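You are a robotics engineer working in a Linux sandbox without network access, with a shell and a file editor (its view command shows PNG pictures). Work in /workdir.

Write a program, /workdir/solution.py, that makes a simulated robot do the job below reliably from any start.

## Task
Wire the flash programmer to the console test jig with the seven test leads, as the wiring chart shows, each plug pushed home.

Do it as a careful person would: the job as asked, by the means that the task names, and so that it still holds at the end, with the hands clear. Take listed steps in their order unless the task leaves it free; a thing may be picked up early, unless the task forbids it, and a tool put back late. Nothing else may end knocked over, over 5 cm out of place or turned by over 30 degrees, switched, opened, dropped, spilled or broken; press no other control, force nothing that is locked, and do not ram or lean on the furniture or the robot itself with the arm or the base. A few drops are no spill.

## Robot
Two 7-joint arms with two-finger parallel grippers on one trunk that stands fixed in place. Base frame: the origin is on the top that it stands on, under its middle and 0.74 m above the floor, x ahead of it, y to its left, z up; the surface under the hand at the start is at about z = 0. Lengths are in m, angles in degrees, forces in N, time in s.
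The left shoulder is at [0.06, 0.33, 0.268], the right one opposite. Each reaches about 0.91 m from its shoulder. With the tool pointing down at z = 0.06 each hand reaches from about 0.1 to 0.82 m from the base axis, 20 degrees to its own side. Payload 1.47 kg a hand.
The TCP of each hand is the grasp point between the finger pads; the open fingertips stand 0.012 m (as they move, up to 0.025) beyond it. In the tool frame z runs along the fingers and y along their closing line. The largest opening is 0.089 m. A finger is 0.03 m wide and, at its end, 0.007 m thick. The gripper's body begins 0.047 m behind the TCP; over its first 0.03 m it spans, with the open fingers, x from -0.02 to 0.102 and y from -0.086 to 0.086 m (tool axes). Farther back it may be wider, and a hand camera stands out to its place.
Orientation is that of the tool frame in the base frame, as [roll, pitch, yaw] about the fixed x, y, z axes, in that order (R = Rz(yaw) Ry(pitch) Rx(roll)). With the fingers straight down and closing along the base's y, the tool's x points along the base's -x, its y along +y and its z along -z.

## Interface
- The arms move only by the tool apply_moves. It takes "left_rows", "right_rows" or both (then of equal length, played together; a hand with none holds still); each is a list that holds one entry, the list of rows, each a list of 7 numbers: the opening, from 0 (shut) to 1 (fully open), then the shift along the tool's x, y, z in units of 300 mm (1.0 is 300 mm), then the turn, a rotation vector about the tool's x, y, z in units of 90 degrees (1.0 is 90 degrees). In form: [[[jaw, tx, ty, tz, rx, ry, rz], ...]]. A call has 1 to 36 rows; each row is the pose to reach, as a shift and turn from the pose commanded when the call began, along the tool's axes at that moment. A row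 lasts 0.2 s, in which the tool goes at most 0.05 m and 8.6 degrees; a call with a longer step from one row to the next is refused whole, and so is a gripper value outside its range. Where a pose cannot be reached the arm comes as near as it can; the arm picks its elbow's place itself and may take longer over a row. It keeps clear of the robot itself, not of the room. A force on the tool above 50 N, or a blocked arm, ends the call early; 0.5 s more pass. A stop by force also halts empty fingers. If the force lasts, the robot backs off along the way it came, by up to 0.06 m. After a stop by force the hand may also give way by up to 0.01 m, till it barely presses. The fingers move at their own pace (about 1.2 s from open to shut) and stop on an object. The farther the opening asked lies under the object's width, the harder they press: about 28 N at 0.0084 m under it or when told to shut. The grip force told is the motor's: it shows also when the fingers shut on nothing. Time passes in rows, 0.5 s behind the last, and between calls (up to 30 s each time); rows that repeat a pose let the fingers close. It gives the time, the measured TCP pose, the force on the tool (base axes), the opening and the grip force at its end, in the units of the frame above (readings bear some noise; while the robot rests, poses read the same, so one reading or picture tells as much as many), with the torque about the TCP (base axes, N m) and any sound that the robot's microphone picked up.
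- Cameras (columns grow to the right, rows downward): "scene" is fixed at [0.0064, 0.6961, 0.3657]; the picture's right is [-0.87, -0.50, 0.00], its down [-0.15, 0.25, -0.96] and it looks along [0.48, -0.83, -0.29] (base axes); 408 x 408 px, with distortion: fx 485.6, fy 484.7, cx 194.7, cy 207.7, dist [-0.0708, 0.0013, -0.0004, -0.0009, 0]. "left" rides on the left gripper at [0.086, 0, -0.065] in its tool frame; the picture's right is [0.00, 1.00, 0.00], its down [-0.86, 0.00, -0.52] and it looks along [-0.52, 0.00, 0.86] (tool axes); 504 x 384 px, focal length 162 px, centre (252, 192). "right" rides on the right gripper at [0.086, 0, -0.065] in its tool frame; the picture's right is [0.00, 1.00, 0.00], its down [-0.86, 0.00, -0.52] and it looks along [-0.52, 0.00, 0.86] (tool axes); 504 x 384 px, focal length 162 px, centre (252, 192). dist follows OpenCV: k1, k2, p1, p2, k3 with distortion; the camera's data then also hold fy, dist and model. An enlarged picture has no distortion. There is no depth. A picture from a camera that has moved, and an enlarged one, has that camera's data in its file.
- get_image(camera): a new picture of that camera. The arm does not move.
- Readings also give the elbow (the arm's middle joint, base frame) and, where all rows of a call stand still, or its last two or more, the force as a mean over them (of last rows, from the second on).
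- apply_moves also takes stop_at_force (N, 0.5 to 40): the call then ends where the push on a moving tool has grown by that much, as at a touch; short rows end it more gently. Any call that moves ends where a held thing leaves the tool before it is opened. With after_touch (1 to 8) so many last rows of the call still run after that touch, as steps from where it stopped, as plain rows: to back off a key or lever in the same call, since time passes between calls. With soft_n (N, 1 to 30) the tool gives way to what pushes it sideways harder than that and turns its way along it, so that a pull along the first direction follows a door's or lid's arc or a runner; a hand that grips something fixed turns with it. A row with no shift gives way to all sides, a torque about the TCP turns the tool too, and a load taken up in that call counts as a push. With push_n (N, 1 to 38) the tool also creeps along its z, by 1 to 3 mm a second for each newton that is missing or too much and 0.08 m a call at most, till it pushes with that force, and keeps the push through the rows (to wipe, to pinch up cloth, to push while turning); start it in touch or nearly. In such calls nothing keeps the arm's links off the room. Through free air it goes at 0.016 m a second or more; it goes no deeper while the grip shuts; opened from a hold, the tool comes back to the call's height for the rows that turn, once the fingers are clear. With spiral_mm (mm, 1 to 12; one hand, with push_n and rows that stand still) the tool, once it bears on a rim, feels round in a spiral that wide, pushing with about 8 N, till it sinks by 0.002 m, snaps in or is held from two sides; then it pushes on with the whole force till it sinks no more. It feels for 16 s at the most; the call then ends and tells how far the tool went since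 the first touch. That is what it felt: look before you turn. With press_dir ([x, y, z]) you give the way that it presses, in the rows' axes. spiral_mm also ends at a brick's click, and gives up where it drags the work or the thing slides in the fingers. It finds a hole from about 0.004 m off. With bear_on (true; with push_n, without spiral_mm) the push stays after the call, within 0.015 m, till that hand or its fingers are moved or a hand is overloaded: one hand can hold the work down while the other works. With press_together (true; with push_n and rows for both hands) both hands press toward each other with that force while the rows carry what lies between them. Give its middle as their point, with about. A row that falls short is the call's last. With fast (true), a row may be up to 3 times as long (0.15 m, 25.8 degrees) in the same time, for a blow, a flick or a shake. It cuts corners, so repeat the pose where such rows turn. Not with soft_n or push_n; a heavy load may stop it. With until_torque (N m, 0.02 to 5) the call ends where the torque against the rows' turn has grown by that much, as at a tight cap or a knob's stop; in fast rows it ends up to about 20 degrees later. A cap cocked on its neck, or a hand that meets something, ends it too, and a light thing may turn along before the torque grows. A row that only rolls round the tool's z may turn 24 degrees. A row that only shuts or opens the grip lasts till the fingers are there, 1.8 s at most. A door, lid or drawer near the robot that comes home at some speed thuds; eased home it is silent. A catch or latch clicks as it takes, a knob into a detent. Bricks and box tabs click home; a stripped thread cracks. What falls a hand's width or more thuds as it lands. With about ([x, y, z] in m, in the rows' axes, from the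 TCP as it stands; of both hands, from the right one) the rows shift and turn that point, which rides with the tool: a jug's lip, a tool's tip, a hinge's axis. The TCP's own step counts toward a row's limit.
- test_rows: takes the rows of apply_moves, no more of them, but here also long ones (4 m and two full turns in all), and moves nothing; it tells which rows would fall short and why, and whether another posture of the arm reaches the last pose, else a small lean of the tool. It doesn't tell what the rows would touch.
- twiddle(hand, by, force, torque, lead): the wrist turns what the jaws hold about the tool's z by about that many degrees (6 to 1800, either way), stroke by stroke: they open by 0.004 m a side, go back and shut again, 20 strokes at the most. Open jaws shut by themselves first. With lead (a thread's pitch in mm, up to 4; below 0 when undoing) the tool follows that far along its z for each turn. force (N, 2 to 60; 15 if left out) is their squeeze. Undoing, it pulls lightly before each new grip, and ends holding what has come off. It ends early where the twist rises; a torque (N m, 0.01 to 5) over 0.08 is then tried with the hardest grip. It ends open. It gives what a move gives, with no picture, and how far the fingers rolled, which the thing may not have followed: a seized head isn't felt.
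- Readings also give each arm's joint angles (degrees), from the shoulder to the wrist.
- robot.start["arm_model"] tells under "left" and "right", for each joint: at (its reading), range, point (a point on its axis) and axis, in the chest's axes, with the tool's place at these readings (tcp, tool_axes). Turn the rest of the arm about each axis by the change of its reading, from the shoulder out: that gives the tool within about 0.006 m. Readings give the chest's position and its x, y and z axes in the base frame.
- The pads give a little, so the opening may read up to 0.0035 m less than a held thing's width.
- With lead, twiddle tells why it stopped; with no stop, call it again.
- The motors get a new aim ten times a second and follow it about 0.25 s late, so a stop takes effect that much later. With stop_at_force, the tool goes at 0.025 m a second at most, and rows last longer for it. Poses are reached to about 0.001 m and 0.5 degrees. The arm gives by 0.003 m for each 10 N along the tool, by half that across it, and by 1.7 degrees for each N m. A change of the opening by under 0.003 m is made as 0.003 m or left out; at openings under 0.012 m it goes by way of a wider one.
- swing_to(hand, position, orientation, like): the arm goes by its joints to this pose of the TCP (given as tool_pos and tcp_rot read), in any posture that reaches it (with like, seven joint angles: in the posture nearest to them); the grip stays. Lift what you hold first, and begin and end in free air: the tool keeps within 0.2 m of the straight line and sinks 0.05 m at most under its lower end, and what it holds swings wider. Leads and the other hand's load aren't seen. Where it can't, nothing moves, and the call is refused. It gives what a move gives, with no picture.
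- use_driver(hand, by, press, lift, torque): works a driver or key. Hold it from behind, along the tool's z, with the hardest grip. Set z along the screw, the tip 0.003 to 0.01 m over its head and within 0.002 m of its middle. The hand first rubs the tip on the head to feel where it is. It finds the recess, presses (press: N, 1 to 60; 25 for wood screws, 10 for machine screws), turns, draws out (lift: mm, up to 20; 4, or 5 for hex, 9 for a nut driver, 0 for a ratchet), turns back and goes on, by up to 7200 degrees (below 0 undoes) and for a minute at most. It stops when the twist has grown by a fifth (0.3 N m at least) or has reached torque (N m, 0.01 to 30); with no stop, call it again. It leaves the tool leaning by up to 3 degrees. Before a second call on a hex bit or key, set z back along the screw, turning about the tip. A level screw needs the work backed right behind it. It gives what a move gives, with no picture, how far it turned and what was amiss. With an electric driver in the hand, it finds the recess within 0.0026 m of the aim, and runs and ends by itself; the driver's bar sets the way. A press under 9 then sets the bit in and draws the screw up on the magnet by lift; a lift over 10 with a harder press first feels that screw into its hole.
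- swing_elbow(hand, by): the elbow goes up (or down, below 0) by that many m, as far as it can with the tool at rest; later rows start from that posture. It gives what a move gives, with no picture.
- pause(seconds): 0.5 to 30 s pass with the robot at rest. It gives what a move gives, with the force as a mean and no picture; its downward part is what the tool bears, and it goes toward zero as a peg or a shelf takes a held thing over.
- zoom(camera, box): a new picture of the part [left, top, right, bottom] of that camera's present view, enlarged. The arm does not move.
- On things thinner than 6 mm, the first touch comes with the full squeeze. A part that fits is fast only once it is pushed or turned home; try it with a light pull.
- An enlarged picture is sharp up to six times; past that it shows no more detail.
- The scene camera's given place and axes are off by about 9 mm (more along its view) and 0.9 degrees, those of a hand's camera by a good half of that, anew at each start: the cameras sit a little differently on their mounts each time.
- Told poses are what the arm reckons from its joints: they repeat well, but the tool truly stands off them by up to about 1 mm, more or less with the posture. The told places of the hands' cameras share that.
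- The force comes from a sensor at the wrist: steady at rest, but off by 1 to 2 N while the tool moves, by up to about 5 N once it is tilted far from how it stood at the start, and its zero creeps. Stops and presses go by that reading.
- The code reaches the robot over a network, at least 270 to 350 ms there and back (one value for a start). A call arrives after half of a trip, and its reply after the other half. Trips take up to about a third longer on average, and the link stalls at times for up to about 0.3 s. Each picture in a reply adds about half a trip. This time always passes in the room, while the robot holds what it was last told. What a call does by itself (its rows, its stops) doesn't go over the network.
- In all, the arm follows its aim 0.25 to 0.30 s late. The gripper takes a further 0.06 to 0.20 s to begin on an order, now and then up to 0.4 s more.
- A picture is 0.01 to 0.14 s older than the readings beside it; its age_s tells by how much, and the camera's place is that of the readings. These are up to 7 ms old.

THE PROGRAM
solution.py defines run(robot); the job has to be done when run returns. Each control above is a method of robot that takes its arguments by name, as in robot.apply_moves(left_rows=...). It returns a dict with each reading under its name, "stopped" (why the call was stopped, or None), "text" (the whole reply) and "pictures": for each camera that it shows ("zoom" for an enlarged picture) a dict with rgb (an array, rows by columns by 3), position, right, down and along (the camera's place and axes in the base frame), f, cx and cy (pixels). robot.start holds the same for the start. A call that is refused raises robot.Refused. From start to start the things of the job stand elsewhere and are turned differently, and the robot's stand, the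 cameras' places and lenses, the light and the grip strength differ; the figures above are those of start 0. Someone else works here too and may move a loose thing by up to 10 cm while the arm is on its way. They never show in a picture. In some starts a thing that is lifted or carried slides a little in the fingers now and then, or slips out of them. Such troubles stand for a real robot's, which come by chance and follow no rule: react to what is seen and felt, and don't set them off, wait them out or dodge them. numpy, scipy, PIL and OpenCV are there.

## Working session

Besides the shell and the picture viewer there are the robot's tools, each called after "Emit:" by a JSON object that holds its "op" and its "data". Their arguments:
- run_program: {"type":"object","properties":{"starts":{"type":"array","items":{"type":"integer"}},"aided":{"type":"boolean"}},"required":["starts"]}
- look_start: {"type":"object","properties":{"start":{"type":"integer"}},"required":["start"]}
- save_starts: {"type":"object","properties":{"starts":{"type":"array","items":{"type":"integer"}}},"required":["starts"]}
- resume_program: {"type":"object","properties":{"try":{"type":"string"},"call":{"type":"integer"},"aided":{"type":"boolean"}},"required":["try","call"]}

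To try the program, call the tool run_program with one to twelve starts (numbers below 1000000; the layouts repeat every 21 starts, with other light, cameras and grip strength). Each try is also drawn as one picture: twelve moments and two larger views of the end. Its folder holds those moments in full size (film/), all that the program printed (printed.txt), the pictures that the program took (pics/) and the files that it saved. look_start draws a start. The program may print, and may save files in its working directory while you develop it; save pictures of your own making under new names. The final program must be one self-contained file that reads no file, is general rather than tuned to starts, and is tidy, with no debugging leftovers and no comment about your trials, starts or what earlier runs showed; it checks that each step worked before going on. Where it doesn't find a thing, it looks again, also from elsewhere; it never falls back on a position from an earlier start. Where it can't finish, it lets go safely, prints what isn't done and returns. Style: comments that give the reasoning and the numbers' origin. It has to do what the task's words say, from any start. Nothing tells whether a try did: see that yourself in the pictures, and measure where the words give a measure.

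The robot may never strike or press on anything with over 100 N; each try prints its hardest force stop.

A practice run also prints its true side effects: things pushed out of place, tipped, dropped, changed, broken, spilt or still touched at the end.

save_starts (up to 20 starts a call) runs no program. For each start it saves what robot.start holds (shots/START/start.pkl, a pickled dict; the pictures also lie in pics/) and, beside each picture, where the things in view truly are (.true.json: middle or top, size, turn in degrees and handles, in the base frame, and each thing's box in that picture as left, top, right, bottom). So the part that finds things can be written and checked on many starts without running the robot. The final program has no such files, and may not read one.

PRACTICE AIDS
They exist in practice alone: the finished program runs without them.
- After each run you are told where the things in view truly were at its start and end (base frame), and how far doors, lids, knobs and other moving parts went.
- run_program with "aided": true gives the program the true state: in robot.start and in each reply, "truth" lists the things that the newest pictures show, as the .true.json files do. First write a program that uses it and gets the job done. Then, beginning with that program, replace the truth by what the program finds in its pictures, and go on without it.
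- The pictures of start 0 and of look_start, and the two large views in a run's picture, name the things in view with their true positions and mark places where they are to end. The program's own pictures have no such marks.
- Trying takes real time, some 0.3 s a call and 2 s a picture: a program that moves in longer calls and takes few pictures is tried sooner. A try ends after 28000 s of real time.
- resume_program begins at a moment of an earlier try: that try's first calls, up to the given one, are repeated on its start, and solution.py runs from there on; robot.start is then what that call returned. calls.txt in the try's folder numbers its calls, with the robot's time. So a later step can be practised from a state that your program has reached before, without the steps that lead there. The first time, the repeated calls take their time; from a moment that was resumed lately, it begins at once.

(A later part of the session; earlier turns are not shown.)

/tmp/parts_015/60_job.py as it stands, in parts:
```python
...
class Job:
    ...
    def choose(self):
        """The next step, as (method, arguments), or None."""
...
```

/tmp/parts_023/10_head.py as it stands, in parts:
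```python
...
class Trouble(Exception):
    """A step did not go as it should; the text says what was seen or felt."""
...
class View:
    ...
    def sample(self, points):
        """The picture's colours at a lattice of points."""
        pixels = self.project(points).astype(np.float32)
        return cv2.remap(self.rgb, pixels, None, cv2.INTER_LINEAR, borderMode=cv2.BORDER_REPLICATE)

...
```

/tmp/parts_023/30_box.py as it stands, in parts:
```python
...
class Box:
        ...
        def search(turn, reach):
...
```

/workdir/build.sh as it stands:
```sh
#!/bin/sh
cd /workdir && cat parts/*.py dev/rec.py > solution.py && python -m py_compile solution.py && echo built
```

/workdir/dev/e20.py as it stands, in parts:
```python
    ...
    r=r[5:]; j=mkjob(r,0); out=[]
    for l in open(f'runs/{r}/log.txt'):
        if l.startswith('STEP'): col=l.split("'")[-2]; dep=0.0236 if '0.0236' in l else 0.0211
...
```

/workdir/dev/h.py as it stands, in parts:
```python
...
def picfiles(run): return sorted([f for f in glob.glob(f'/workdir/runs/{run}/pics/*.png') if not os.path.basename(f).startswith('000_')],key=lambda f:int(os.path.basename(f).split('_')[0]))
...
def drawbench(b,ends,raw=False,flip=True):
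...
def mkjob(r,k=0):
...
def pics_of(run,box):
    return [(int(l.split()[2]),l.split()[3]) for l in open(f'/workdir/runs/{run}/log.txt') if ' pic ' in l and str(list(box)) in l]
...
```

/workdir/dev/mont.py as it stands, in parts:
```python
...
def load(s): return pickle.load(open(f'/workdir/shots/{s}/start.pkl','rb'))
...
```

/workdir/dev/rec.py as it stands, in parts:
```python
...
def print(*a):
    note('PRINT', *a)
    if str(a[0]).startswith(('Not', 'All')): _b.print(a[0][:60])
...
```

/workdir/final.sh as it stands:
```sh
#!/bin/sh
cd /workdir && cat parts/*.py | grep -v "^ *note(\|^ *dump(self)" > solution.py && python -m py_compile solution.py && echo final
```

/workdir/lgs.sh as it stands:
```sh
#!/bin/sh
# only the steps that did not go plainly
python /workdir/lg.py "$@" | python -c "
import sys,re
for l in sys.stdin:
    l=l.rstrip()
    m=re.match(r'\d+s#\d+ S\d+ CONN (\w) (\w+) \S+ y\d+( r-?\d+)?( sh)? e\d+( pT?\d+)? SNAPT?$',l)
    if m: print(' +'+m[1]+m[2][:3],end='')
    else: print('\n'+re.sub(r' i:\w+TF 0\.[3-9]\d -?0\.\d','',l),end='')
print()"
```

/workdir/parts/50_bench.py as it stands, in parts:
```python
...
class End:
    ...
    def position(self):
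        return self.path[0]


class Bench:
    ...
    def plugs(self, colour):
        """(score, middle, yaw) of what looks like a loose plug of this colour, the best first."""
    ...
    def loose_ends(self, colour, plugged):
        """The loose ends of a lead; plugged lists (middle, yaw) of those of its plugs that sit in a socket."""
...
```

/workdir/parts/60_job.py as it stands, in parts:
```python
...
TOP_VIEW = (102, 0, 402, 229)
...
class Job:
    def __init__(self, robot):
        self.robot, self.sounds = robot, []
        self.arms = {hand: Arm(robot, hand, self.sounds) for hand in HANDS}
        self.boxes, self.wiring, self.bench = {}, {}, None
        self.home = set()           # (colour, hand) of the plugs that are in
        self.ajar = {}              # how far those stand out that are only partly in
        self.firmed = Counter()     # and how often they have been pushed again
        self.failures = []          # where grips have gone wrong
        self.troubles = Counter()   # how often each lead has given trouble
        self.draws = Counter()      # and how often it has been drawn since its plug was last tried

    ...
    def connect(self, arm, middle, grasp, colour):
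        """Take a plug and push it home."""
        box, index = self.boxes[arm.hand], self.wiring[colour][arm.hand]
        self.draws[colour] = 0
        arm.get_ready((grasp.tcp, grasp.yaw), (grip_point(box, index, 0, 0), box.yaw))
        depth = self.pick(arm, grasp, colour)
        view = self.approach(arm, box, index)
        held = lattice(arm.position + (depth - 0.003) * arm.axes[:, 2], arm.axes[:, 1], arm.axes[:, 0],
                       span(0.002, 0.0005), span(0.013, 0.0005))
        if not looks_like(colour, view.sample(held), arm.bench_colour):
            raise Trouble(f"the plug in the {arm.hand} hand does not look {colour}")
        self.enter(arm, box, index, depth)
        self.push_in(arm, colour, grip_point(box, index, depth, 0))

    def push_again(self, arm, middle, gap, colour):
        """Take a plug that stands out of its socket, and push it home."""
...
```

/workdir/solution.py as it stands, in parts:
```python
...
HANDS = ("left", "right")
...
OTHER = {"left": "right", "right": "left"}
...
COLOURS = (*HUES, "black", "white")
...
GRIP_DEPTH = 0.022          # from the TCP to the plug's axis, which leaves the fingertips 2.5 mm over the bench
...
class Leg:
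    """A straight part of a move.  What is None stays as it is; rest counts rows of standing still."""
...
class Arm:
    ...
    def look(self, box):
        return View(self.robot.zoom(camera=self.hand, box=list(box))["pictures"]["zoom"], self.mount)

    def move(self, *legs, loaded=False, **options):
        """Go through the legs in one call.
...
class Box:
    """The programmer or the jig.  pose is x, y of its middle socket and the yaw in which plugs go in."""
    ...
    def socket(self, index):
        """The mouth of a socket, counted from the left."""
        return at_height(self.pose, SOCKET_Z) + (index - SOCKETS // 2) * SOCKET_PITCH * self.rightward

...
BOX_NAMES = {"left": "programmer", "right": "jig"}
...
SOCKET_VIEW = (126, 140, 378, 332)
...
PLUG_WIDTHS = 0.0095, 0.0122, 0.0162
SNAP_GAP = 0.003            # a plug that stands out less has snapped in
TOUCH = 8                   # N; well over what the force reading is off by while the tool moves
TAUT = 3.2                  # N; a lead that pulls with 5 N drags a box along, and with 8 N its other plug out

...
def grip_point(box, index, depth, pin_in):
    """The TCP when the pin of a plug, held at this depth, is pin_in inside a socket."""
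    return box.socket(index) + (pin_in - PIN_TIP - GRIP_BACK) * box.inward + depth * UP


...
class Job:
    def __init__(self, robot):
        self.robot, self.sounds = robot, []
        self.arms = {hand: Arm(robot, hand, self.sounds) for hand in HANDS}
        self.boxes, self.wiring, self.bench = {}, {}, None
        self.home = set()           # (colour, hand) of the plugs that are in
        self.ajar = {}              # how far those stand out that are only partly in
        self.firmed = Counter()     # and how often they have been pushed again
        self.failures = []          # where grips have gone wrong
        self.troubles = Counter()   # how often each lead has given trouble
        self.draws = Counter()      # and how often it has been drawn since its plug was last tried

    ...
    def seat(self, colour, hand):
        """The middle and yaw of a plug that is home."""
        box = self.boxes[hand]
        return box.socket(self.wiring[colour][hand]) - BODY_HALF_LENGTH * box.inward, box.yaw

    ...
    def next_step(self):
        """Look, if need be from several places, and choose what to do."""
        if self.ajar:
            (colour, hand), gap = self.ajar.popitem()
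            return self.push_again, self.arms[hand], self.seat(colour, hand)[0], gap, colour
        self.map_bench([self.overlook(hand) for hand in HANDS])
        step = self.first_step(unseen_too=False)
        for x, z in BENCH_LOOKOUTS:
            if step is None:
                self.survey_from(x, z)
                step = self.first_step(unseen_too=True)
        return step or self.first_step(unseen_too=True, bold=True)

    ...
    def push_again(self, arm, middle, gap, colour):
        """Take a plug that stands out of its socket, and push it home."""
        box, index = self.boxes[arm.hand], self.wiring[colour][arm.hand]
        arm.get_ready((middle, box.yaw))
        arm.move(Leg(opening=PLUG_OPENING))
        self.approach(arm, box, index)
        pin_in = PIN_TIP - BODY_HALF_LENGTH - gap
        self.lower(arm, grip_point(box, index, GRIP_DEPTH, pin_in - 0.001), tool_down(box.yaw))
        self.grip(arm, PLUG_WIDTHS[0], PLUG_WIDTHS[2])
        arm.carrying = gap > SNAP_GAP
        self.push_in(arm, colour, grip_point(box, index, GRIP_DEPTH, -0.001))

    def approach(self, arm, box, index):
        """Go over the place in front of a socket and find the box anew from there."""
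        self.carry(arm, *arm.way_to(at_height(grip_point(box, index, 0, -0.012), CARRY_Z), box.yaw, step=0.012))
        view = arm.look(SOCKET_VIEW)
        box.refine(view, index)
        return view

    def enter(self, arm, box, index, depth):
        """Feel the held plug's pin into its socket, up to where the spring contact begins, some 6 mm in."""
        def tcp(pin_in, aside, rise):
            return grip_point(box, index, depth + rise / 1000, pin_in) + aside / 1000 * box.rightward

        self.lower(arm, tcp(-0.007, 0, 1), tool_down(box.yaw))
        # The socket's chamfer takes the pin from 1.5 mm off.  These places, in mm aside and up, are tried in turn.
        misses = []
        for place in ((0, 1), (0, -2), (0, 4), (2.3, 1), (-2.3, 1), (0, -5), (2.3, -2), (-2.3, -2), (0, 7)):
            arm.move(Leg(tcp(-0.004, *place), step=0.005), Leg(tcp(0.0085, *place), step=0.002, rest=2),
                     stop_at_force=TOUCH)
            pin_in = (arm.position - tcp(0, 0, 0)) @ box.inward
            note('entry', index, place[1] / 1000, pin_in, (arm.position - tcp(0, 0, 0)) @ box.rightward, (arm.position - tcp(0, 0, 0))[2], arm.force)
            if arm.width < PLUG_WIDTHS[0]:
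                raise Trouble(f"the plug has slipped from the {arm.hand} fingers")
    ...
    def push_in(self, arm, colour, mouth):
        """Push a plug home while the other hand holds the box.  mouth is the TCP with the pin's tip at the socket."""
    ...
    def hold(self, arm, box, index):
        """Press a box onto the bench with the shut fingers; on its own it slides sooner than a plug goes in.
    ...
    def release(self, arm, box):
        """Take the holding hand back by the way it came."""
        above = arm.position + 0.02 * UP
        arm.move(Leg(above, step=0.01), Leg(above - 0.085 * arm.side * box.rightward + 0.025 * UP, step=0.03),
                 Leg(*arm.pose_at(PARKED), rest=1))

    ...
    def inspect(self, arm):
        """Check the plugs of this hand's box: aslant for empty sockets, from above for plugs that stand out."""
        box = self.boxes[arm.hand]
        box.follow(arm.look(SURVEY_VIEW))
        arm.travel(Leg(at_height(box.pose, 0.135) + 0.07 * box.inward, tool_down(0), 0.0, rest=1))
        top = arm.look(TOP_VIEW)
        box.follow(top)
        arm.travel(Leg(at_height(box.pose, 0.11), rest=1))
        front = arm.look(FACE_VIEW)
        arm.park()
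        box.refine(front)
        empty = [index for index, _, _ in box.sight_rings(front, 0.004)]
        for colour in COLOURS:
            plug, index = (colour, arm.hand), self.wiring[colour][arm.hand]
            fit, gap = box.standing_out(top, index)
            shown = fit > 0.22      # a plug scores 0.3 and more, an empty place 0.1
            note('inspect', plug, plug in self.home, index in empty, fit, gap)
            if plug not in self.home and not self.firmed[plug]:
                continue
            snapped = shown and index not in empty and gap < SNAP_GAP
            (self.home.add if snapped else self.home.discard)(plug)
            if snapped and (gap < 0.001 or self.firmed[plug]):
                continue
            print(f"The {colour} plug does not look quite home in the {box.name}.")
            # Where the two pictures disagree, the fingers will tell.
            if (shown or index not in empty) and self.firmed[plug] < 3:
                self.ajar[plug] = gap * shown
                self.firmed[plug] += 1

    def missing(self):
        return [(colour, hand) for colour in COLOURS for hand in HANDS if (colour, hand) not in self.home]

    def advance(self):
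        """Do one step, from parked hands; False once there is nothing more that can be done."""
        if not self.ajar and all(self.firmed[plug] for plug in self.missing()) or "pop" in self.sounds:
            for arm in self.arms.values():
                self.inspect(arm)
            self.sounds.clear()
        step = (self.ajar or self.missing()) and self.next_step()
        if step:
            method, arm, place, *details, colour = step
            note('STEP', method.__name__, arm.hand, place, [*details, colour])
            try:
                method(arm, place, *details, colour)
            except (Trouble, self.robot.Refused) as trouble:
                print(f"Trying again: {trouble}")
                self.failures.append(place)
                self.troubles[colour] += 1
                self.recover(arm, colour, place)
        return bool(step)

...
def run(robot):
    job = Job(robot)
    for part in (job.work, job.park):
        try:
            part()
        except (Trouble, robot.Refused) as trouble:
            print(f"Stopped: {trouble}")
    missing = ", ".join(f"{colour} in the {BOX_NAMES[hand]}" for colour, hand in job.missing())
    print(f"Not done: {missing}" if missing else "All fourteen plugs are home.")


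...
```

View /workdir/view/a.png

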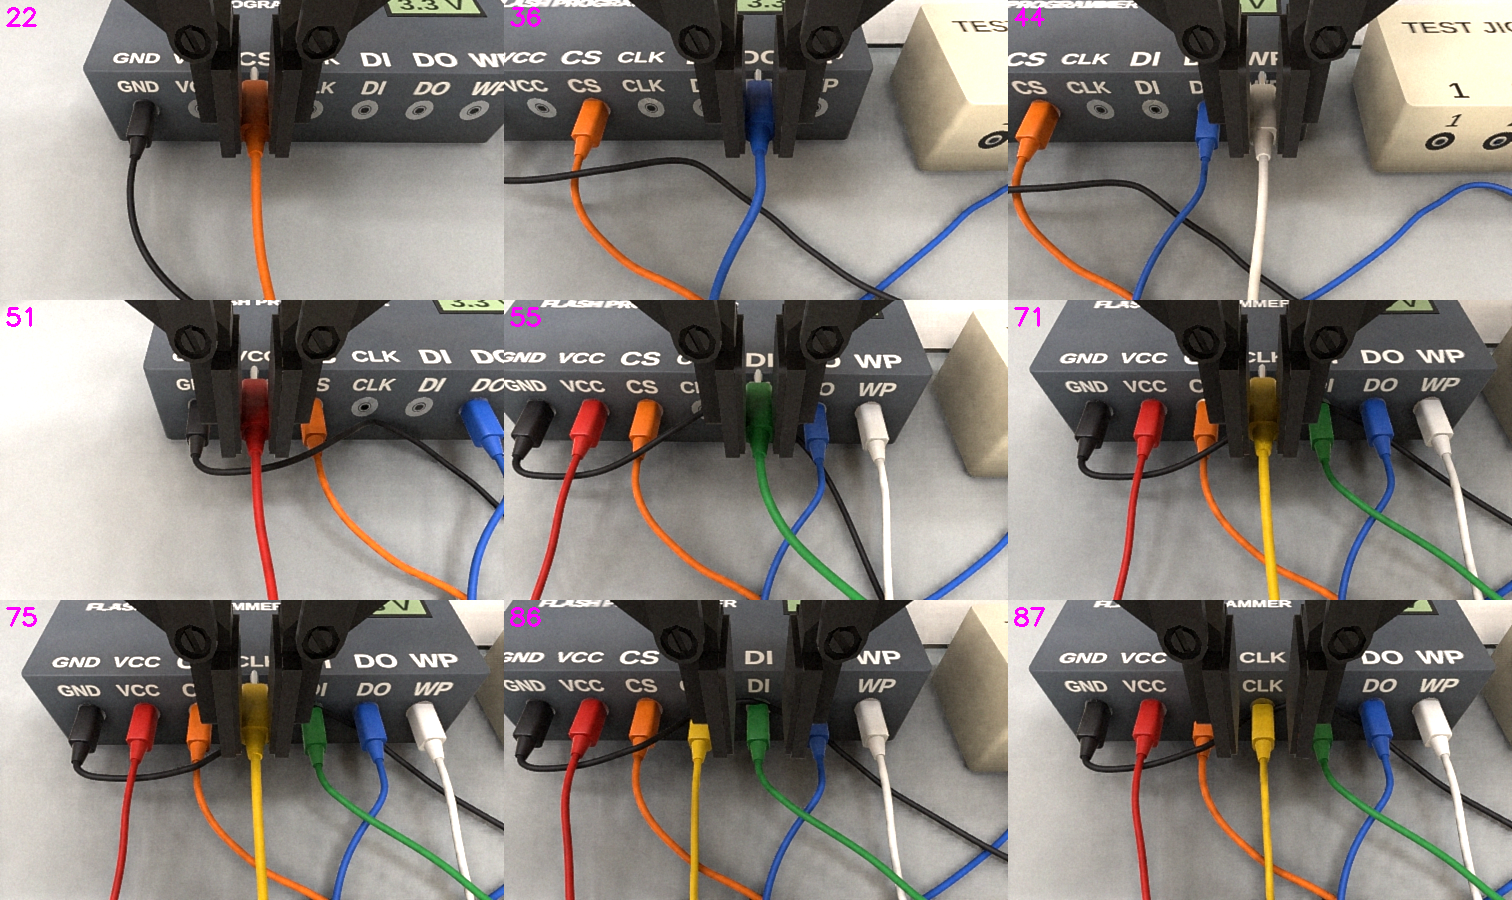

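```bash
cd /workdir && python - <<'E'
import glob,re,numpy as np
raw=[];rel=[];pr=[]
for d in sorted(glob.glob('runs/019*')+glob.glob('runs/022*')+glob.glob('runs/030*')):
    cur=[];last=None;roll=0
    def flush():
        global cur
        if len(cur)>=5:
            m=np.median([g for g,_ in cur])
            for g,n in cur: raw.append(g); rel.append((g-m,g,d[5:],n))
        cur=[]
    for l in open(d+'/log.txt'):
        if l.startswith('inspect'):
            cur.append((float(l.split()[-1])*1000,l.split()[1]+l.split()[2]))
        elif l.startswith('  #'): flush()
        if l.startswith('STEP connect'): roll=re.search(r'roll=(-?\d+)',l).group(1)
        if l.startswith('press'): pr.append((float(re.findall(r'-?[\d.]+',l)[-1]),roll,d[5:]))
print(len(raw),np.percentile(raw,[0,1,50,95,99]).round(2),np.percentile([r[0] for r in rel],[0,1,50,95,99]).round(2))
for r in sorted(rel)[-12:]: print('%.1f %.1f'%r[:2],*r[2:])
print(len(pr),np.percentile([p[0] for p in pr],[1,10,50,90,99]),sorted(pr)[-6:])
print([p[0] for p in pr if p[1]!='0'])
E
./lgs.sh 030 | cut -c1-150 | head -60; tail -n 75 runs/030_start1103/calls.txt | cut -c1-60 | awk 'NR%6==0'; tail -n 3 runs/030_start1103/calls.txt | cut -c1-80; ls dev
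```

```text
280 [-0.8 -0.7 -0.1  0.4  1.7] [-0.5 -0.4  0.   0.2  1.9]
0.2 0.5 030_start1058 ('yellow','left')
0.3 0.1 030_start1056 ('yellow','left')
0.3 0.2 030_start1069 ('yellow','left')
0.4 0.6 019_start135 ('blue','left')
0.5 0.4 030_start1011 ('orange','left')
0.7 1.2 019_start132 ('white','left')
0.8 0.6 019_start132 ('white','right')
1.6 1.5 022_start153 ('black','right')
1.8 1.6 030_start1103 ('green','left')
2.3 2.1 030_start1103 ('yellow','left')
2.3 2.2 030_start1103 ('green','left')
2.7 2.6 030_start1103 ('yellow','left')
518 [ 3.7302  6.48   10.65   17.271  22.9258] [(23.31, '10', '019_start132'), (23.41, '-10', '030_start1058'), (24.43, '-10', '022_start155'), (25.94, '-10', '019_start120'), (26.91, '10', '022_start153'), (43.32, '-10', '030_start173')]
[15.11, 14.29, 21.05, 25.94, 14.91, 15.47, 15.07, 15.38, 17.72, 23.31, 17.99, 18.51, 14.53, 26.91, 11.76, 24.43, 11.66, 17.57, 15.21, 11.1, 15.68, 13.9, 14.94, 20.09, 16.15, 23.41, 16.73, 12.2, 15.05, 14.89, 15.97, 16.31, 16.2, 43.32]

== 030_start173 t=1051 real=2093 +rora +lora
165s#77 S2 CONN l blue 0.329,0.132 y84 r-10 W28 e1 e6 p11 SNAP +lbla +rblu +rbla +ryel +lyel +lgre +lwhi +rwhi +lred +rred
921s#351 S13 ng:grerea DRAW r green 0.134,-0.129 ->0.17,-0.08
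964s#366 S14 CONN r green 0.154,-0.130 y288 e5 SNAPT
MOVED? jig 0.3647 [-0.0493  0.0829 -4.5   ] !!All fourteen plugs are home.
== 030_start1011 t=1229 real=2937
42s#27 S0 ng:ora DRAW r orange 0.350,-0.031 ->0.19,0.07
72s#36 S1 CONN l orange 0.359,0.165 y24 e6 p11 p12 SNAP(9) +ryel +lblu +rora +rgre +rblu +lwhi +lbla
577s#215 S9 uns:bla S10 unseen DRAW l black 0.249,0.100 ->0.28,0.13
609s#227 S11 uns:bla S12 unseen DRAW l black 0.256,0.103 ->0.29,0.13
642s#239 S13 uns:bla S14 unseen DRAW l black 0.236,0.089 ->0.33,0.21
671s#246 S15 CONN l yellow 0.285,0.067 y42 W34 e8 p16 p19 p(9)16 p(18)13 p(-8)19 !!plug did not snap into programmer put0.32,0.14 +lyel
801s#293 S17 CONN r white 0.263,-0.142 y276 e-2 e5 SNAP
858s#315 S18 CONN r black 0.263,0.023 y276 W-2 !!lead in right hand did not come along put0.30,-0.06
900s#329 S19 CONN r black 0.306,-0.067 y300 !!lead in right hand did not come along put0.25,-0.16 +rbla +lred +rred
1122s#407 S23 ng:grerea DRAW l green 0.193,0.044 ->0.23,-0.05
1151s#416 S24 CONN l green 0.146,0.051 y138 e7 SNAP !!All fourteen plugs are home.
== 030_start1029 t=1045 real=2119 +rora +lora +lblu +rblu +rbla +lbla +lyel +lred
499s#188 S8 ng:yelcro DRAW r yellow 0.280,-0.262 ->0.33,-0.21 +ryel +rwhi +lwhi +lgre
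774s#281 S13 ng:grerea DRAW r green 0.209,-0.258 ->0.25,-0.21 +rgre
881s#318 S15 CONN r red 0.175,-0.209 y216 r-10 !!right fingers shut to 12.2 mm
919s#331 S16 ng:redreafai DRAW r red 0.219,-0.179 ->0.23,-0.14
955s#344 S17 CONN r red 0.197,-0.192 y216 e6 SNAPT !!All fourteen plugs are home.
== 030_start1043 t=1020 real=2137
42s#27 S0 ng:ora DRAW r orange 0.323,-0.048 ->0.21,0.07 !!lead in right hand did not come along +lblu +rblu +rora +lbla +rbla
352s#137 S6 ng:oracro DRAW l orange 0.281,0.103 ->0.28,0.06 +lora +rwhi
  REFUSED swing_to it found no way there; nothing moved +lwhi +ryel +rred +lred +lyel
830s#304 S14 ng:grerea DRAW r green 0.136,-0.147 ->0.21,0.00 +rgre
942s#341 S16 CONN l green 0.120,0.056 y114 r10 e6 SNAP !!All fourteen plugs are home.
== 030_start1056 t=1181 real=2355
40s#27 S0 ng:ora DRAW r orange 0.334,0.054 ->0.18,0.07 +lbla
125s#56 S2 ng:oracro CONN l orange 0.291,0.188 y24 e7 SNAP
180s#76 S3 ng:oracro DRAW r orange 0.283,-0.049 ->0.27,0.06 +rora
266s#106 S5 ng:blacro DRAW l black 0.313,0.087 ->0.33,0.15
292s#115 S6 CONN r black 0.328,-0.109 y258 !!black plug is no longer there
306s#121 S7 ng:blafai DRAW l black 0.315,0.082 ->0.32,0.25 !!lead in left hand did not come along +rbla
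391s#150 S9 ng:blu CONN l blue 0.296,0.312 y72 e8 SNAP
450s#170 S10 ng:blu DRAW r blue 0.326,-0.016 ->0.32,0.05
476s#179 S11 ng:blu DRAW r blue 0.318,0.019 ->0.30,0.07 +rblu +lwhi +rwhi +lyel +ryel +rred +lred
952s#344 S19 ng:grerea DRAW l green 0.161,0.150 ->0.19,0.08 +lgre
1060s#381 S21 ng:grerea DRAW r green 0.177,-0.119 ->0.22,-0.03
1088s#390 S22 CONN r green 0.172,-0.130 y264 e3 e2 e1 e3 e5 p13 SNAP !!All fourteen plugs are home.
== 030_start1057 t=927 real=1974 +lblu +rblu +lora
211s#87 S3 ng:oracro DRAW r orange 0.379,0.006 ->0.23,0.04 !!lead in right hand did not come along +rora +rwhi +lbla +rbla +lwhi +lred +rred +rgre
712s#264 S12 ng:yelrea CONN r yellow 0.185,-0.119 y264 e7 SNAP +lgre
830s#304 S14 CONN l yellow 0.200,0.288 y96 r10 e-0 e-2 e6 SNAPT !!All fourteen plugs are home.
== 030_start1058 t=998 real=2053
44s#27 S0 ng:oracro CONN l white 0.378,0.196 y78 r-10 e6 SNAP
99s#47 S1 ng:oracro DRAW l orange 0.362,0.149 ->0.30,0.29 +lora +rblu +rwhi +rora
MOVED? jig 0.5538 [ 0.0005 -0.0001  0.    ] +lblu +lyel +lbla
562s#212 S9 uns:bla S10 CONN r yellow 0.222,-0.156 y276 e5 p11 SNAP +rbla +lred
  REFUSED swing_to it found no way there; nothing moved +rred
807s#297 S14 ng:grerea DRAW l green 0.166,0.176 ->0.20,0.09 +lgre
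913s#334 S16 CONN r green 0.155,-0.178 y252 e5 SNAPT !!All fourteen plugs are home.
== 030_start1063 t=1012 real=2162 +rora
101s#48 S1 ng:oracro DRAW l orange 0.361,0.068 ->0.33,-0.06 +lora
186s#77 S3 ng:blu CONN r blue 0.303,-0.333 y270 e7 SNAP +lblu +lbla
359s#142 S6 uns:bla S7 CONN l white 0.297,0.199 y84 e5 SNAP +rbla +rwhi +lyel +ryel +lred
730s#272 S13 ng:grerea CONN l green 0.114,0.090 y84 e6 SNAP
365 992.4 s apply_moves
371 1014.0 s apply_moves
377 1031.0 s apply_moves
383 1043.2 s zoom
389 1051.9 s apply_moves
395 1059.5 s apply_moves
401 1084.5 s apply_moves
407 1099.7 s swing_to
413 1122.4 s apply_moves
419 1138.9 s apply_moves
425 1146.0 s zoom
431 1154.7 s apply_moves
432 1155.0 s zoom
433 1156.4 s apply_moves
434 1158.4 s swing_to
base.py
c1.py
c2.py
cam.py
cs.py
cv.py
e1.py
e10.py
e11.py
e12.py
e13.py
e14.py
e15.py
e16.py
e17.py
e18.py
e19.py
e2.py
e20.py
e21.py
e22.py
e23.py
e24.py
e25.py
e26.py
e3.py
e4.py
e5.py
e6.py
e7.py
e8.py
e9.py
expo.py
fin.py
fl.py
h.py
hk.py
kin.py
mk.sh
mont.py
mv.py
pv.py
rec.py
sub.py
sv.py
t1.py
t2.py
t3.py
t4.py
tr.py
v.py
x1.py
x2.py
```

```bash
cd /workdir && cp -r parts /tmp/parts_030 && python - <<'E'
from dev.sub import *
sub(J,"""        arm.carrying = gap > SNAP_GAP
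        self.push_in(arm, colour, grip_point(box, index, GRIP_DEPTH, -0.001))
""","""        arm.carrying = gap > SNAP_GAP
        if self.firmed[colour, arm.hand] > 1 and gap > FLUSH_GAP:
            self.pull_out(arm, colour)
            self.comb(arm, box, index)
            self.enter(arm, box, index, GRIP_DEPTH)
        self.push_in(arm, colour, grip_point(box, index, GRIP_DEPTH, -0.001))

    def pull_out(self, arm, colour):
        box, index, holder = self.boxes[arm.hand], self.wiring[colour][arm.hand], self.arms[OTHER[arm.hand]]
        try:
            self.hold(holder, box, index)
            self.home.discard((colour, arm.hand))
            arm.carrying = True
            arm.move(Leg(grip_point(box, index, GRIP_DEPTH, -0.012), step=0.003, rest=2), loaded=True)
        finally:
            self.release(holder, box)

    def comb(self, arm, box, index):
        \"\"\"Stroke the held plug's pin down the box's face, which takes along a cable that lies across the socket.\"\"\"
        way = (-0.012, 0.018), (-0.0025, 0.018), (-0.0025, -0.019), (-0.009, -0.019), (-0.009, 0.008)
        arm.move(*(Leg(grip_point(box, index, GRIP_DEPTH + rise, pin_in), step=0.004) for pin_in, rise in way),
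                 stop_at_force=TOUCH)
        snapshot(arm)
""")
sub(J,"""SNAP_GAP = 0.003            # a plug that stands out less has snapped in
""","""SNAP_GAP = 0.003            # a plug that stands out less has snapped in
FLUSH_GAP = 0.0013          # and this one is home; the pictures measure it to about half of that
""")
sub(J,"""            if snapped and (gap < 0.001 or self.firmed[plug]):
                continue
""","""            self.gaps[plug] = gap
            if snapped and gap < FLUSH_GAP:
                continue
""")
sub(J,"""        self.ajar = {}              # how far those stand out that are only partly in
        self.firmed = Counter()     # and how often they have been pushed again
""","""        self.gaps = Counter()       # how far they were last seen to stand out
        self.ajar = []              # those that are to be pushed again
        self.firmed = Counter()     # and how often they have been
""")
sub(J,"self.gaps[plug] = gap\n","self.gaps[plug] = gap * shown\n")
sub(J,"                self.ajar[plug] = gap * shown\n","                self.ajar.append(plug)\n")
sub(J,"""            (colour, hand), gap = self.ajar.popitem()
            return self.push_again, self.arms[hand], self.seat(colour, hand)[0], gap, colour
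""","""            colour, hand = plug = self.ajar.pop()
            return self.push_again, self.arms[hand], self.seat(*plug)[0], self.gaps[plug], colour
""")
sub(J,"""        if not self.ajar and all(self.firmed[plug] for plug in self.missing()) or "pop" in self.sounds:
""","""        if not self.ajar and (all(self.firmed[plug] for plug in self.missing()) or "pop" in self.sounds):
""")
sub(J,'''    missing = ", ".join(f"{colour} in the {BOX_NAMES[hand]}" for colour, hand in job.missing())
    print(f"Not done: {missing}" if missing else "All fourteen plugs are home.")''','''    undone = {*job.missing(), *(plug for plug, gap in job.gaps.items() if gap >= FLUSH_GAP)}
    names = ", ".join(f"{colour} in the {BOX_NAMES[hand]}" for colour, hand in sorted(undone))
    print(f"Not home: {names}" if undone else "All fourteen plugs are home.")''')
sub(J,'"""Take a plug that stands out of its socket, and push it home."""','"""Take a plug that stands out, and push it home.  Where that did not do, a cable may be pinched behind it."""')
E
cat > dev/mkres.py <<'E'
import sys,pickle,base64
r=sys.argv[1]
st=pickle.load(open(f'/workdir/shots/{r.split("start")[1]}/start.pkl','rb'))
st={'arm_model':st['arm_model'],'chest position':st['chest position']}
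blob=base64.b64encode(pickle.dumps((st,pickle.load(open(f'/workdir/runs/{r}/cal.pkl','rb')),pickle.load(open(f'/workdir/runs/{r}/surveys.pkl','rb'))[-1])))
open('/workdir/solution.py','a').write(f'''
import pickle as _p, base64 as _64
_st,(_M,_B),_D=_p.loads(_64.b64decode({blob!r}))
_init=Job.__init__
def _i(self,robot):
    robot.start=dict(robot.start,**_st); robot.start['pictures']={{h:dict(rgb=np.zeros((2,2,3))) for h in HANDS}}; _init(self,robot)
Job.__init__=_i
def _prep(self):
    self.wiring=_D['wiring']; self.home={{(c,h) for c in COLOURS for h in HANDS}}
    for h in HANDS:
        b=Box(BOX_NAMES[h],_D['poses'][h]); b.labels,b.top=_B[h][1:]; self.boxes[h]=b; self.arms[h].mount=_M[h]
    self.firmed.update([('yellow','left'),('green','left')])
Job.prepare=_prep
def snapshot(arm): arm.look(SOCKET_VIEW)
''')
E
./build.sh && python dev/mkres.py 030_start1103 && python -m py_compile solution.py
```

```text
built
```

Emit:
{"op": "resume_program", "data": {"try": "030_start1103", "call": 434}}

```text
start 1103: the program ran to its end; ended at 1330 s after 70 calls; force stops 0; side effects: none; picture: runs/031_start1103/film.png
truly, at the start (base frame, m): black test lead middle [0.356, 0.089, 0.004]; black test plug middle [0.428, 0.306, 0.006], turned 35.0 degrees; black test plug middle [0.309, -0.131, 0.006], turned -31.0 degrees; red test lead middle [0.241, 0.115, 0.002]; red test plug middle [0.296, 0.337, 0.006], turned 66.0 degrees; red test plug middle [0.19, -0.109, 0.006], turned 87.0 degrees; orange test lead middle [0.37, 0.075, 0.005]; orange test plug middle [0.381, 0.298, 0.006], turned 4.0 degrees; orange test plug middle [0.381, -0.15, 0.006], turned 88.0 degrees; yellow test lead middle [0.259, 0.076, 0.003]; yellow test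 plug middle [0.244, 0.305, 0.006], turned 49.0 degrees; yellow test plug middle [0.277, -0.152, 0.006], turned 153.0 degrees; green test lead middle [0.278, -0.046, 0.002]; green test plug middle [0.288, 0.183, 0.006], turned 99.0 degrees; green test plug middle [0.27, -0.276, 0.006], turned 87.0 degrees; blue test lead middle [0.377, -0.023, 0.002]
truly, at the end (base frame, m): black test lead middle [0.402, 0.075, 0.015]; black test plug middle [0.446, 0.245, 0.03], turned -95.0 degrees; black test plug middle [0.422, -0.084, 0.03], turned -90.0 degrees; red test lead middle [0.328, 0.1, 0.014]; red test plug middle [0.446, 0.216, 0.03], turned -10.0 degrees; red test plug middle [0.421, -0.024, 0.03], turned 59.0 degrees; orange test lead middle [0.352, 0.023, 0.013]; orange test plug middle [0.446, 0.186, 0.03], turned 130.0 degrees; orange test plug middle [0.422, -0.144, 0.03], turned -29.0 degrees; yellow test lead middle [0.322, 0.054, 0.013]; yellow test plug middle [0.445, 0.155, 0.03], turned 51.0 degrees; yellow test plug middle [0.421, -0.054, 0.03], turned -69.0 degrees; green test lead middle [0.352, -0.045, 0.018]; green test plug middle [0.445, 0.125, 0.03], turned 100.0 degrees; green test plug middle [0.422, -0.204, 0.03], turned -1.0 degrees; blue test lead middle [0.38, 0.009, 0.01]
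All fourteen plugs are home.
```

```bash
cd /workdir; grep -h "^STEP\|^entry\|^push\|^eased\|PRINT\|pop\|inspect ('[yg].*left" runs/031_start1103/log.txt | cut -c1-170; python - <<'E'
from dev.h import *
r='031_start1103'
n=sum(' pic ' in l for l in open(f'runs/{r}/log.txt')); off=len(picfiles(r))-n
ks=[k+off for k,h in pics_of(r,SOCKET_VIEW)]+[[k+off for k,h in pics_of(r,TOP_VIEW) if h=='left'][-1]]; print(ks,off)
ims=[]
for k in ks:
    im=P(r,k)['rgb'][20:260,:][::-1,::-1]; im=np.ascontiguousarray(np.clip(im*2.0,0,255).astype(np.uint8)); cv2.putText(im,str(k),(5,25),0,0.8,(255,0,255),2); ims.append(im)
while len(ims)%3: ims.append(ims[0]*0)
cv2.imwrite('view/a.png',np.vstack([np.hstack(ims[i:i+3]) for i in range(0,len(ims),3)])[...,::-1])
E
```

```text
inspect ('yellow', 'left') True False 0.6805 0.0026
PRINT The yellow plug does not look quite home in the programmer.
inspect ('green', 'left') True False 0.6069 0.0021
PRINT The green plug does not look quite home in the programmer.
STEP push_again left [0.4436 0.1258 0.03  ] [np.float32(0.0021388947), 'green']
  #22 apply l t=1206.7 real=82 cpu 0.0 [0.4107, 0.126, 0.0518] [179.8, 0.2, 179.7] F [0.38, 0.57, -0.21] w 0.0112 el 0.2902 j [-2, 31, -148] ['heard: pop']
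entry 4 0.0010 0.0069 0.0002 -0.0004 [-3.42  0.17 -0.49]
push 0 0.0100 0.0147 [-9.94  0.36  0.83]  snap
eased 0.0143 [ 1.29 -1.02 -2.57]
STEP push_again left [0.4432 0.1558 0.03  ] [np.float32(0.0025528837), 'yellow']
  #43 apply l t=1273.6 real=257 cpu 0.0 [0.4096, 0.156, 0.0513] [179.9, 0.1, 179.9] F [0.15, 0.57, -0.12] w 0.0112 el 0.2980 j [-1, 30, -153] ['heard: pop']
entry 3 0.0010 0.0060 0.0006 0.0000 [-4.9   0.43  2.24]
push 0 0.0100 0.0139 [-12.09   0.85   1.48]  snap
eased 0.0136 [ 1.47  1.85 -2.39]
inspect ('yellow', 'left') True False 0.6956 0.0003
inspect ('green', 'left') True False 0.4529 0.0001
PRINT All fourteen plugs are home.
[6, 7, 8, 9, 11] 0
```

View /workdir/view/a.png

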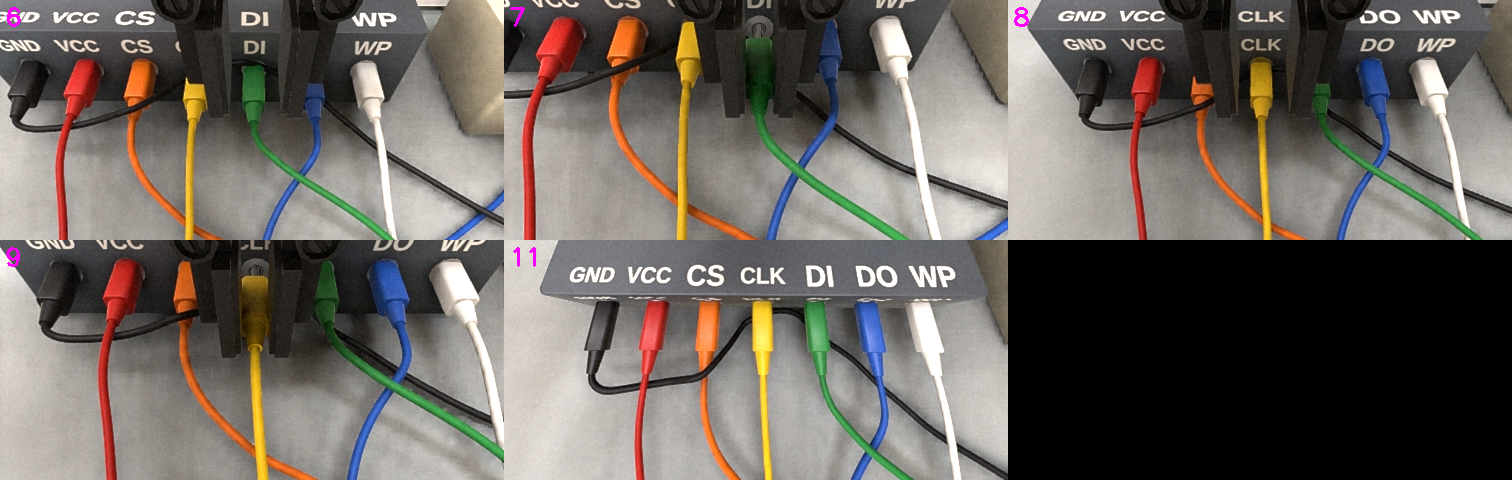

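```bash
cd /workdir && python - <<'E'
from dev.sub import *
sub(J,"        snapshot(arm)\n","")
sub(J,"""            raise Trouble(f"the plug in the {arm.hand} hand does not look {colour}")
""","""            raise Trouble(f"the plug in the {arm.hand} hand does not look {colour}")
        self.offered[colour, arm.hand] += 1
        if self.offered[colour, arm.hand] > 2:
            self.comb(arm, box, index)
""")
sub(J,"""        self.home = set()           # (colour, hand) of the plugs that are in
""","""        self.offered = Counter()    # how often each plug, as (colour, hand), has been brought to its socket
        self.home = set()           # the plugs that are in
""")
E
python - <<'E'
from dev.h import *
ims=[]
for r,k in (('030_start1011',10),('030_start1011',14),('030_start1058',9),('030_start1063',6)):
    j=mkjob(r,k); pl=[j.seat('black',h) for h in HANDS if ('black',h) in j.home]
    ends=j.bench.loose_ends('black',pl)
    print(r,k,[(round(float(s),2),m[:2]) for s,m,y in j.bench.plugs('black')],[(e.position,e.seen) for e in ends])
    raw=np.choose(j.bench.source[...,None],[v.sample(j.bench.points) for v in j.bench.views])[::-1,::-1]
    e=[e for e in ends if not e.seen][0]; c=int((0.46-e.position[1])*1000)
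    ims.append(np.vstack([raw[110:370,c-180:c+180],drawbench(j.bench,ends)[110:370,c-180:c+180]]))
cv2.imwrite('view/a.png',np.hstack(ims)[...,::-1])
E
```

```text
030_start1011 10 [(0.49, array([0.393, 0.211]))] [(array([ 0.2838, -0.1478,  0.0055]), False)]
030_start1011 14 [(0.52, array([0.393, 0.211]))] [(array([ 0.2637, -0.1048,  0.0055]), False)]
030_start1058 9 [(0.86, array([0.1622, 0.4514])), (0.77, array([0.391, 0.3  ])), (0.7, array([0.1859, 0.4562])), (0.55, array([ 0.2169, -0.0332])), (0.42, array([0.248 , 0.4482]))] [(array([ 0.2243, -0.0567,  0.0055]), False)]
030_start1063 6 [(0.54, array([0.391 , 0.1386]))] [(array([ 0.2762, -0.2159,  0.0055]), False)]
```

View /workdir/view/a.png

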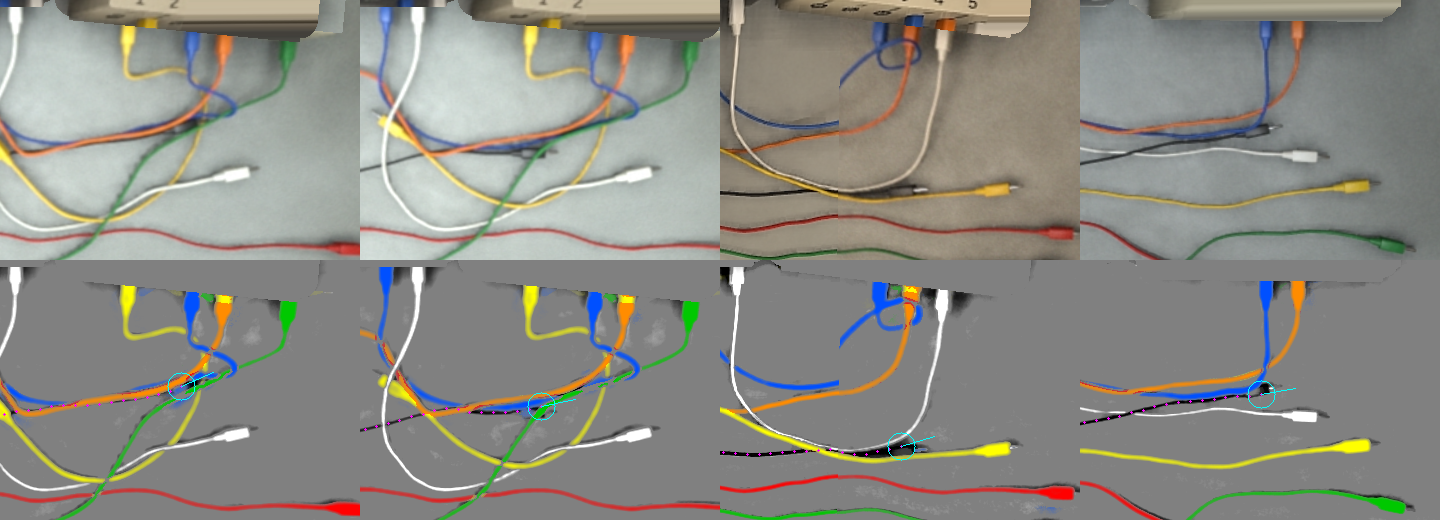

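```bash
cd /workdir && ./final.sh && awk 'length>120' solution.py; grep -n "note(\|dump(\|open(\|imwrite\|truth\|snapshot" solution.py; cp solution.py /tmp/final_b.py; rm -rf /tmp/parts_032; cp -r parts /tmp/parts_032; diff /tmp/final_a.py solution.py | grep -c '^[<>]'; sed -n '/    def inspect/,$p' solution.py
```

```text
final
90
    def inspect(self, arm):
        """Check the plugs of this hand's box: aslant for empty sockets, from above for plugs that stand out."""
        box = self.boxes[arm.hand]
        box.follow(arm.look(SURVEY_VIEW))
        arm.travel(Leg(at_height(box.pose, 0.135) + 0.07 * box.inward, tool_down(0), 0.0, rest=1))
        top = arm.look(TOP_VIEW)
        box.follow(top)
        arm.travel(Leg(at_height(box.pose, 0.11), rest=1))
        front = arm.look(FACE_VIEW)
        arm.park()
        box.refine(front)
        empty = [index for index, _, _ in box.sight_rings(front, 0.004)]
        for colour in COLOURS:
            plug, index = (colour, arm.hand), self.wiring[colour][arm.hand]
            fit, gap = box.standing_out(top, index)
            shown = fit > 0.22      # a plug scores 0.3 and more, an empty place 0.1
            if plug not in self.home and not self.firmed[plug]:
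                continue
            snapped = shown and index not in empty and gap < SNAP_GAP
            (self.home.add if snapped else self.home.discard)(plug)
            self.gaps[plug] = gap * shown
            if snapped and gap < FLUSH_GAP:
                continue
            print(f"The {colour} plug does not look quite home in the {box.name}.")
            # Where the two pictures disagree, the fingers will tell.
            if (shown or index not in empty) and self.firmed[plug] < 3:
                self.ajar.append(plug)
                self.firmed[plug] += 1

    def missing(self):
        return [(colour, hand) for colour in COLOURS for hand in HANDS if (colour, hand) not in self.home]

    def advance(self):
        """Do one step, from parked hands; False once there is nothing more that can be done."""
        if not self.ajar and (all(self.firmed[plug] for plug in self.missing()) or "pop" in self.sounds):
            for arm in self.arms.values():
                self.inspect(arm)
            self.sounds.clear()
        step = (self.ajar or self.missing()) and self.next_step()
        if step:
            method, arm, place, *details, colour = step
            try:
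                method(arm, place, *details, colour)
            except (Trouble, self.robot.Refused) as trouble:
                print(f"Trying again: {trouble}")
                self.failures.append(place)
                self.troubles[colour] += 1
                self.recover(arm, colour, place)
        return bool(step)

    def work(self):
        self.prepare()
        for _ in range(MOST_STEPS):
            try:
                self.park()
                if not self.advance():
                    return
            except (Trouble, self.robot.Refused) as trouble:
                print(f"Beginning anew: {trouble}")


def run(robot):
    job = Job(robot)
    for part in (job.work, job.park):
        try:
            part()
        except (Trouble, robot.Refused) as trouble:
            print(f"Stopped: {trouble}")
    undone = {*job.missing(), *(plug for plug, gap in job.gaps.items() if gap >= FLUSH_GAP)}
    names = ", ".join(f"{colour} in the {BOX_NAMES[hand]}" for colour, hand in sorted(undone))
    print(f"Not home: {names}" if undone else "All fourteen plugs are home.")
```

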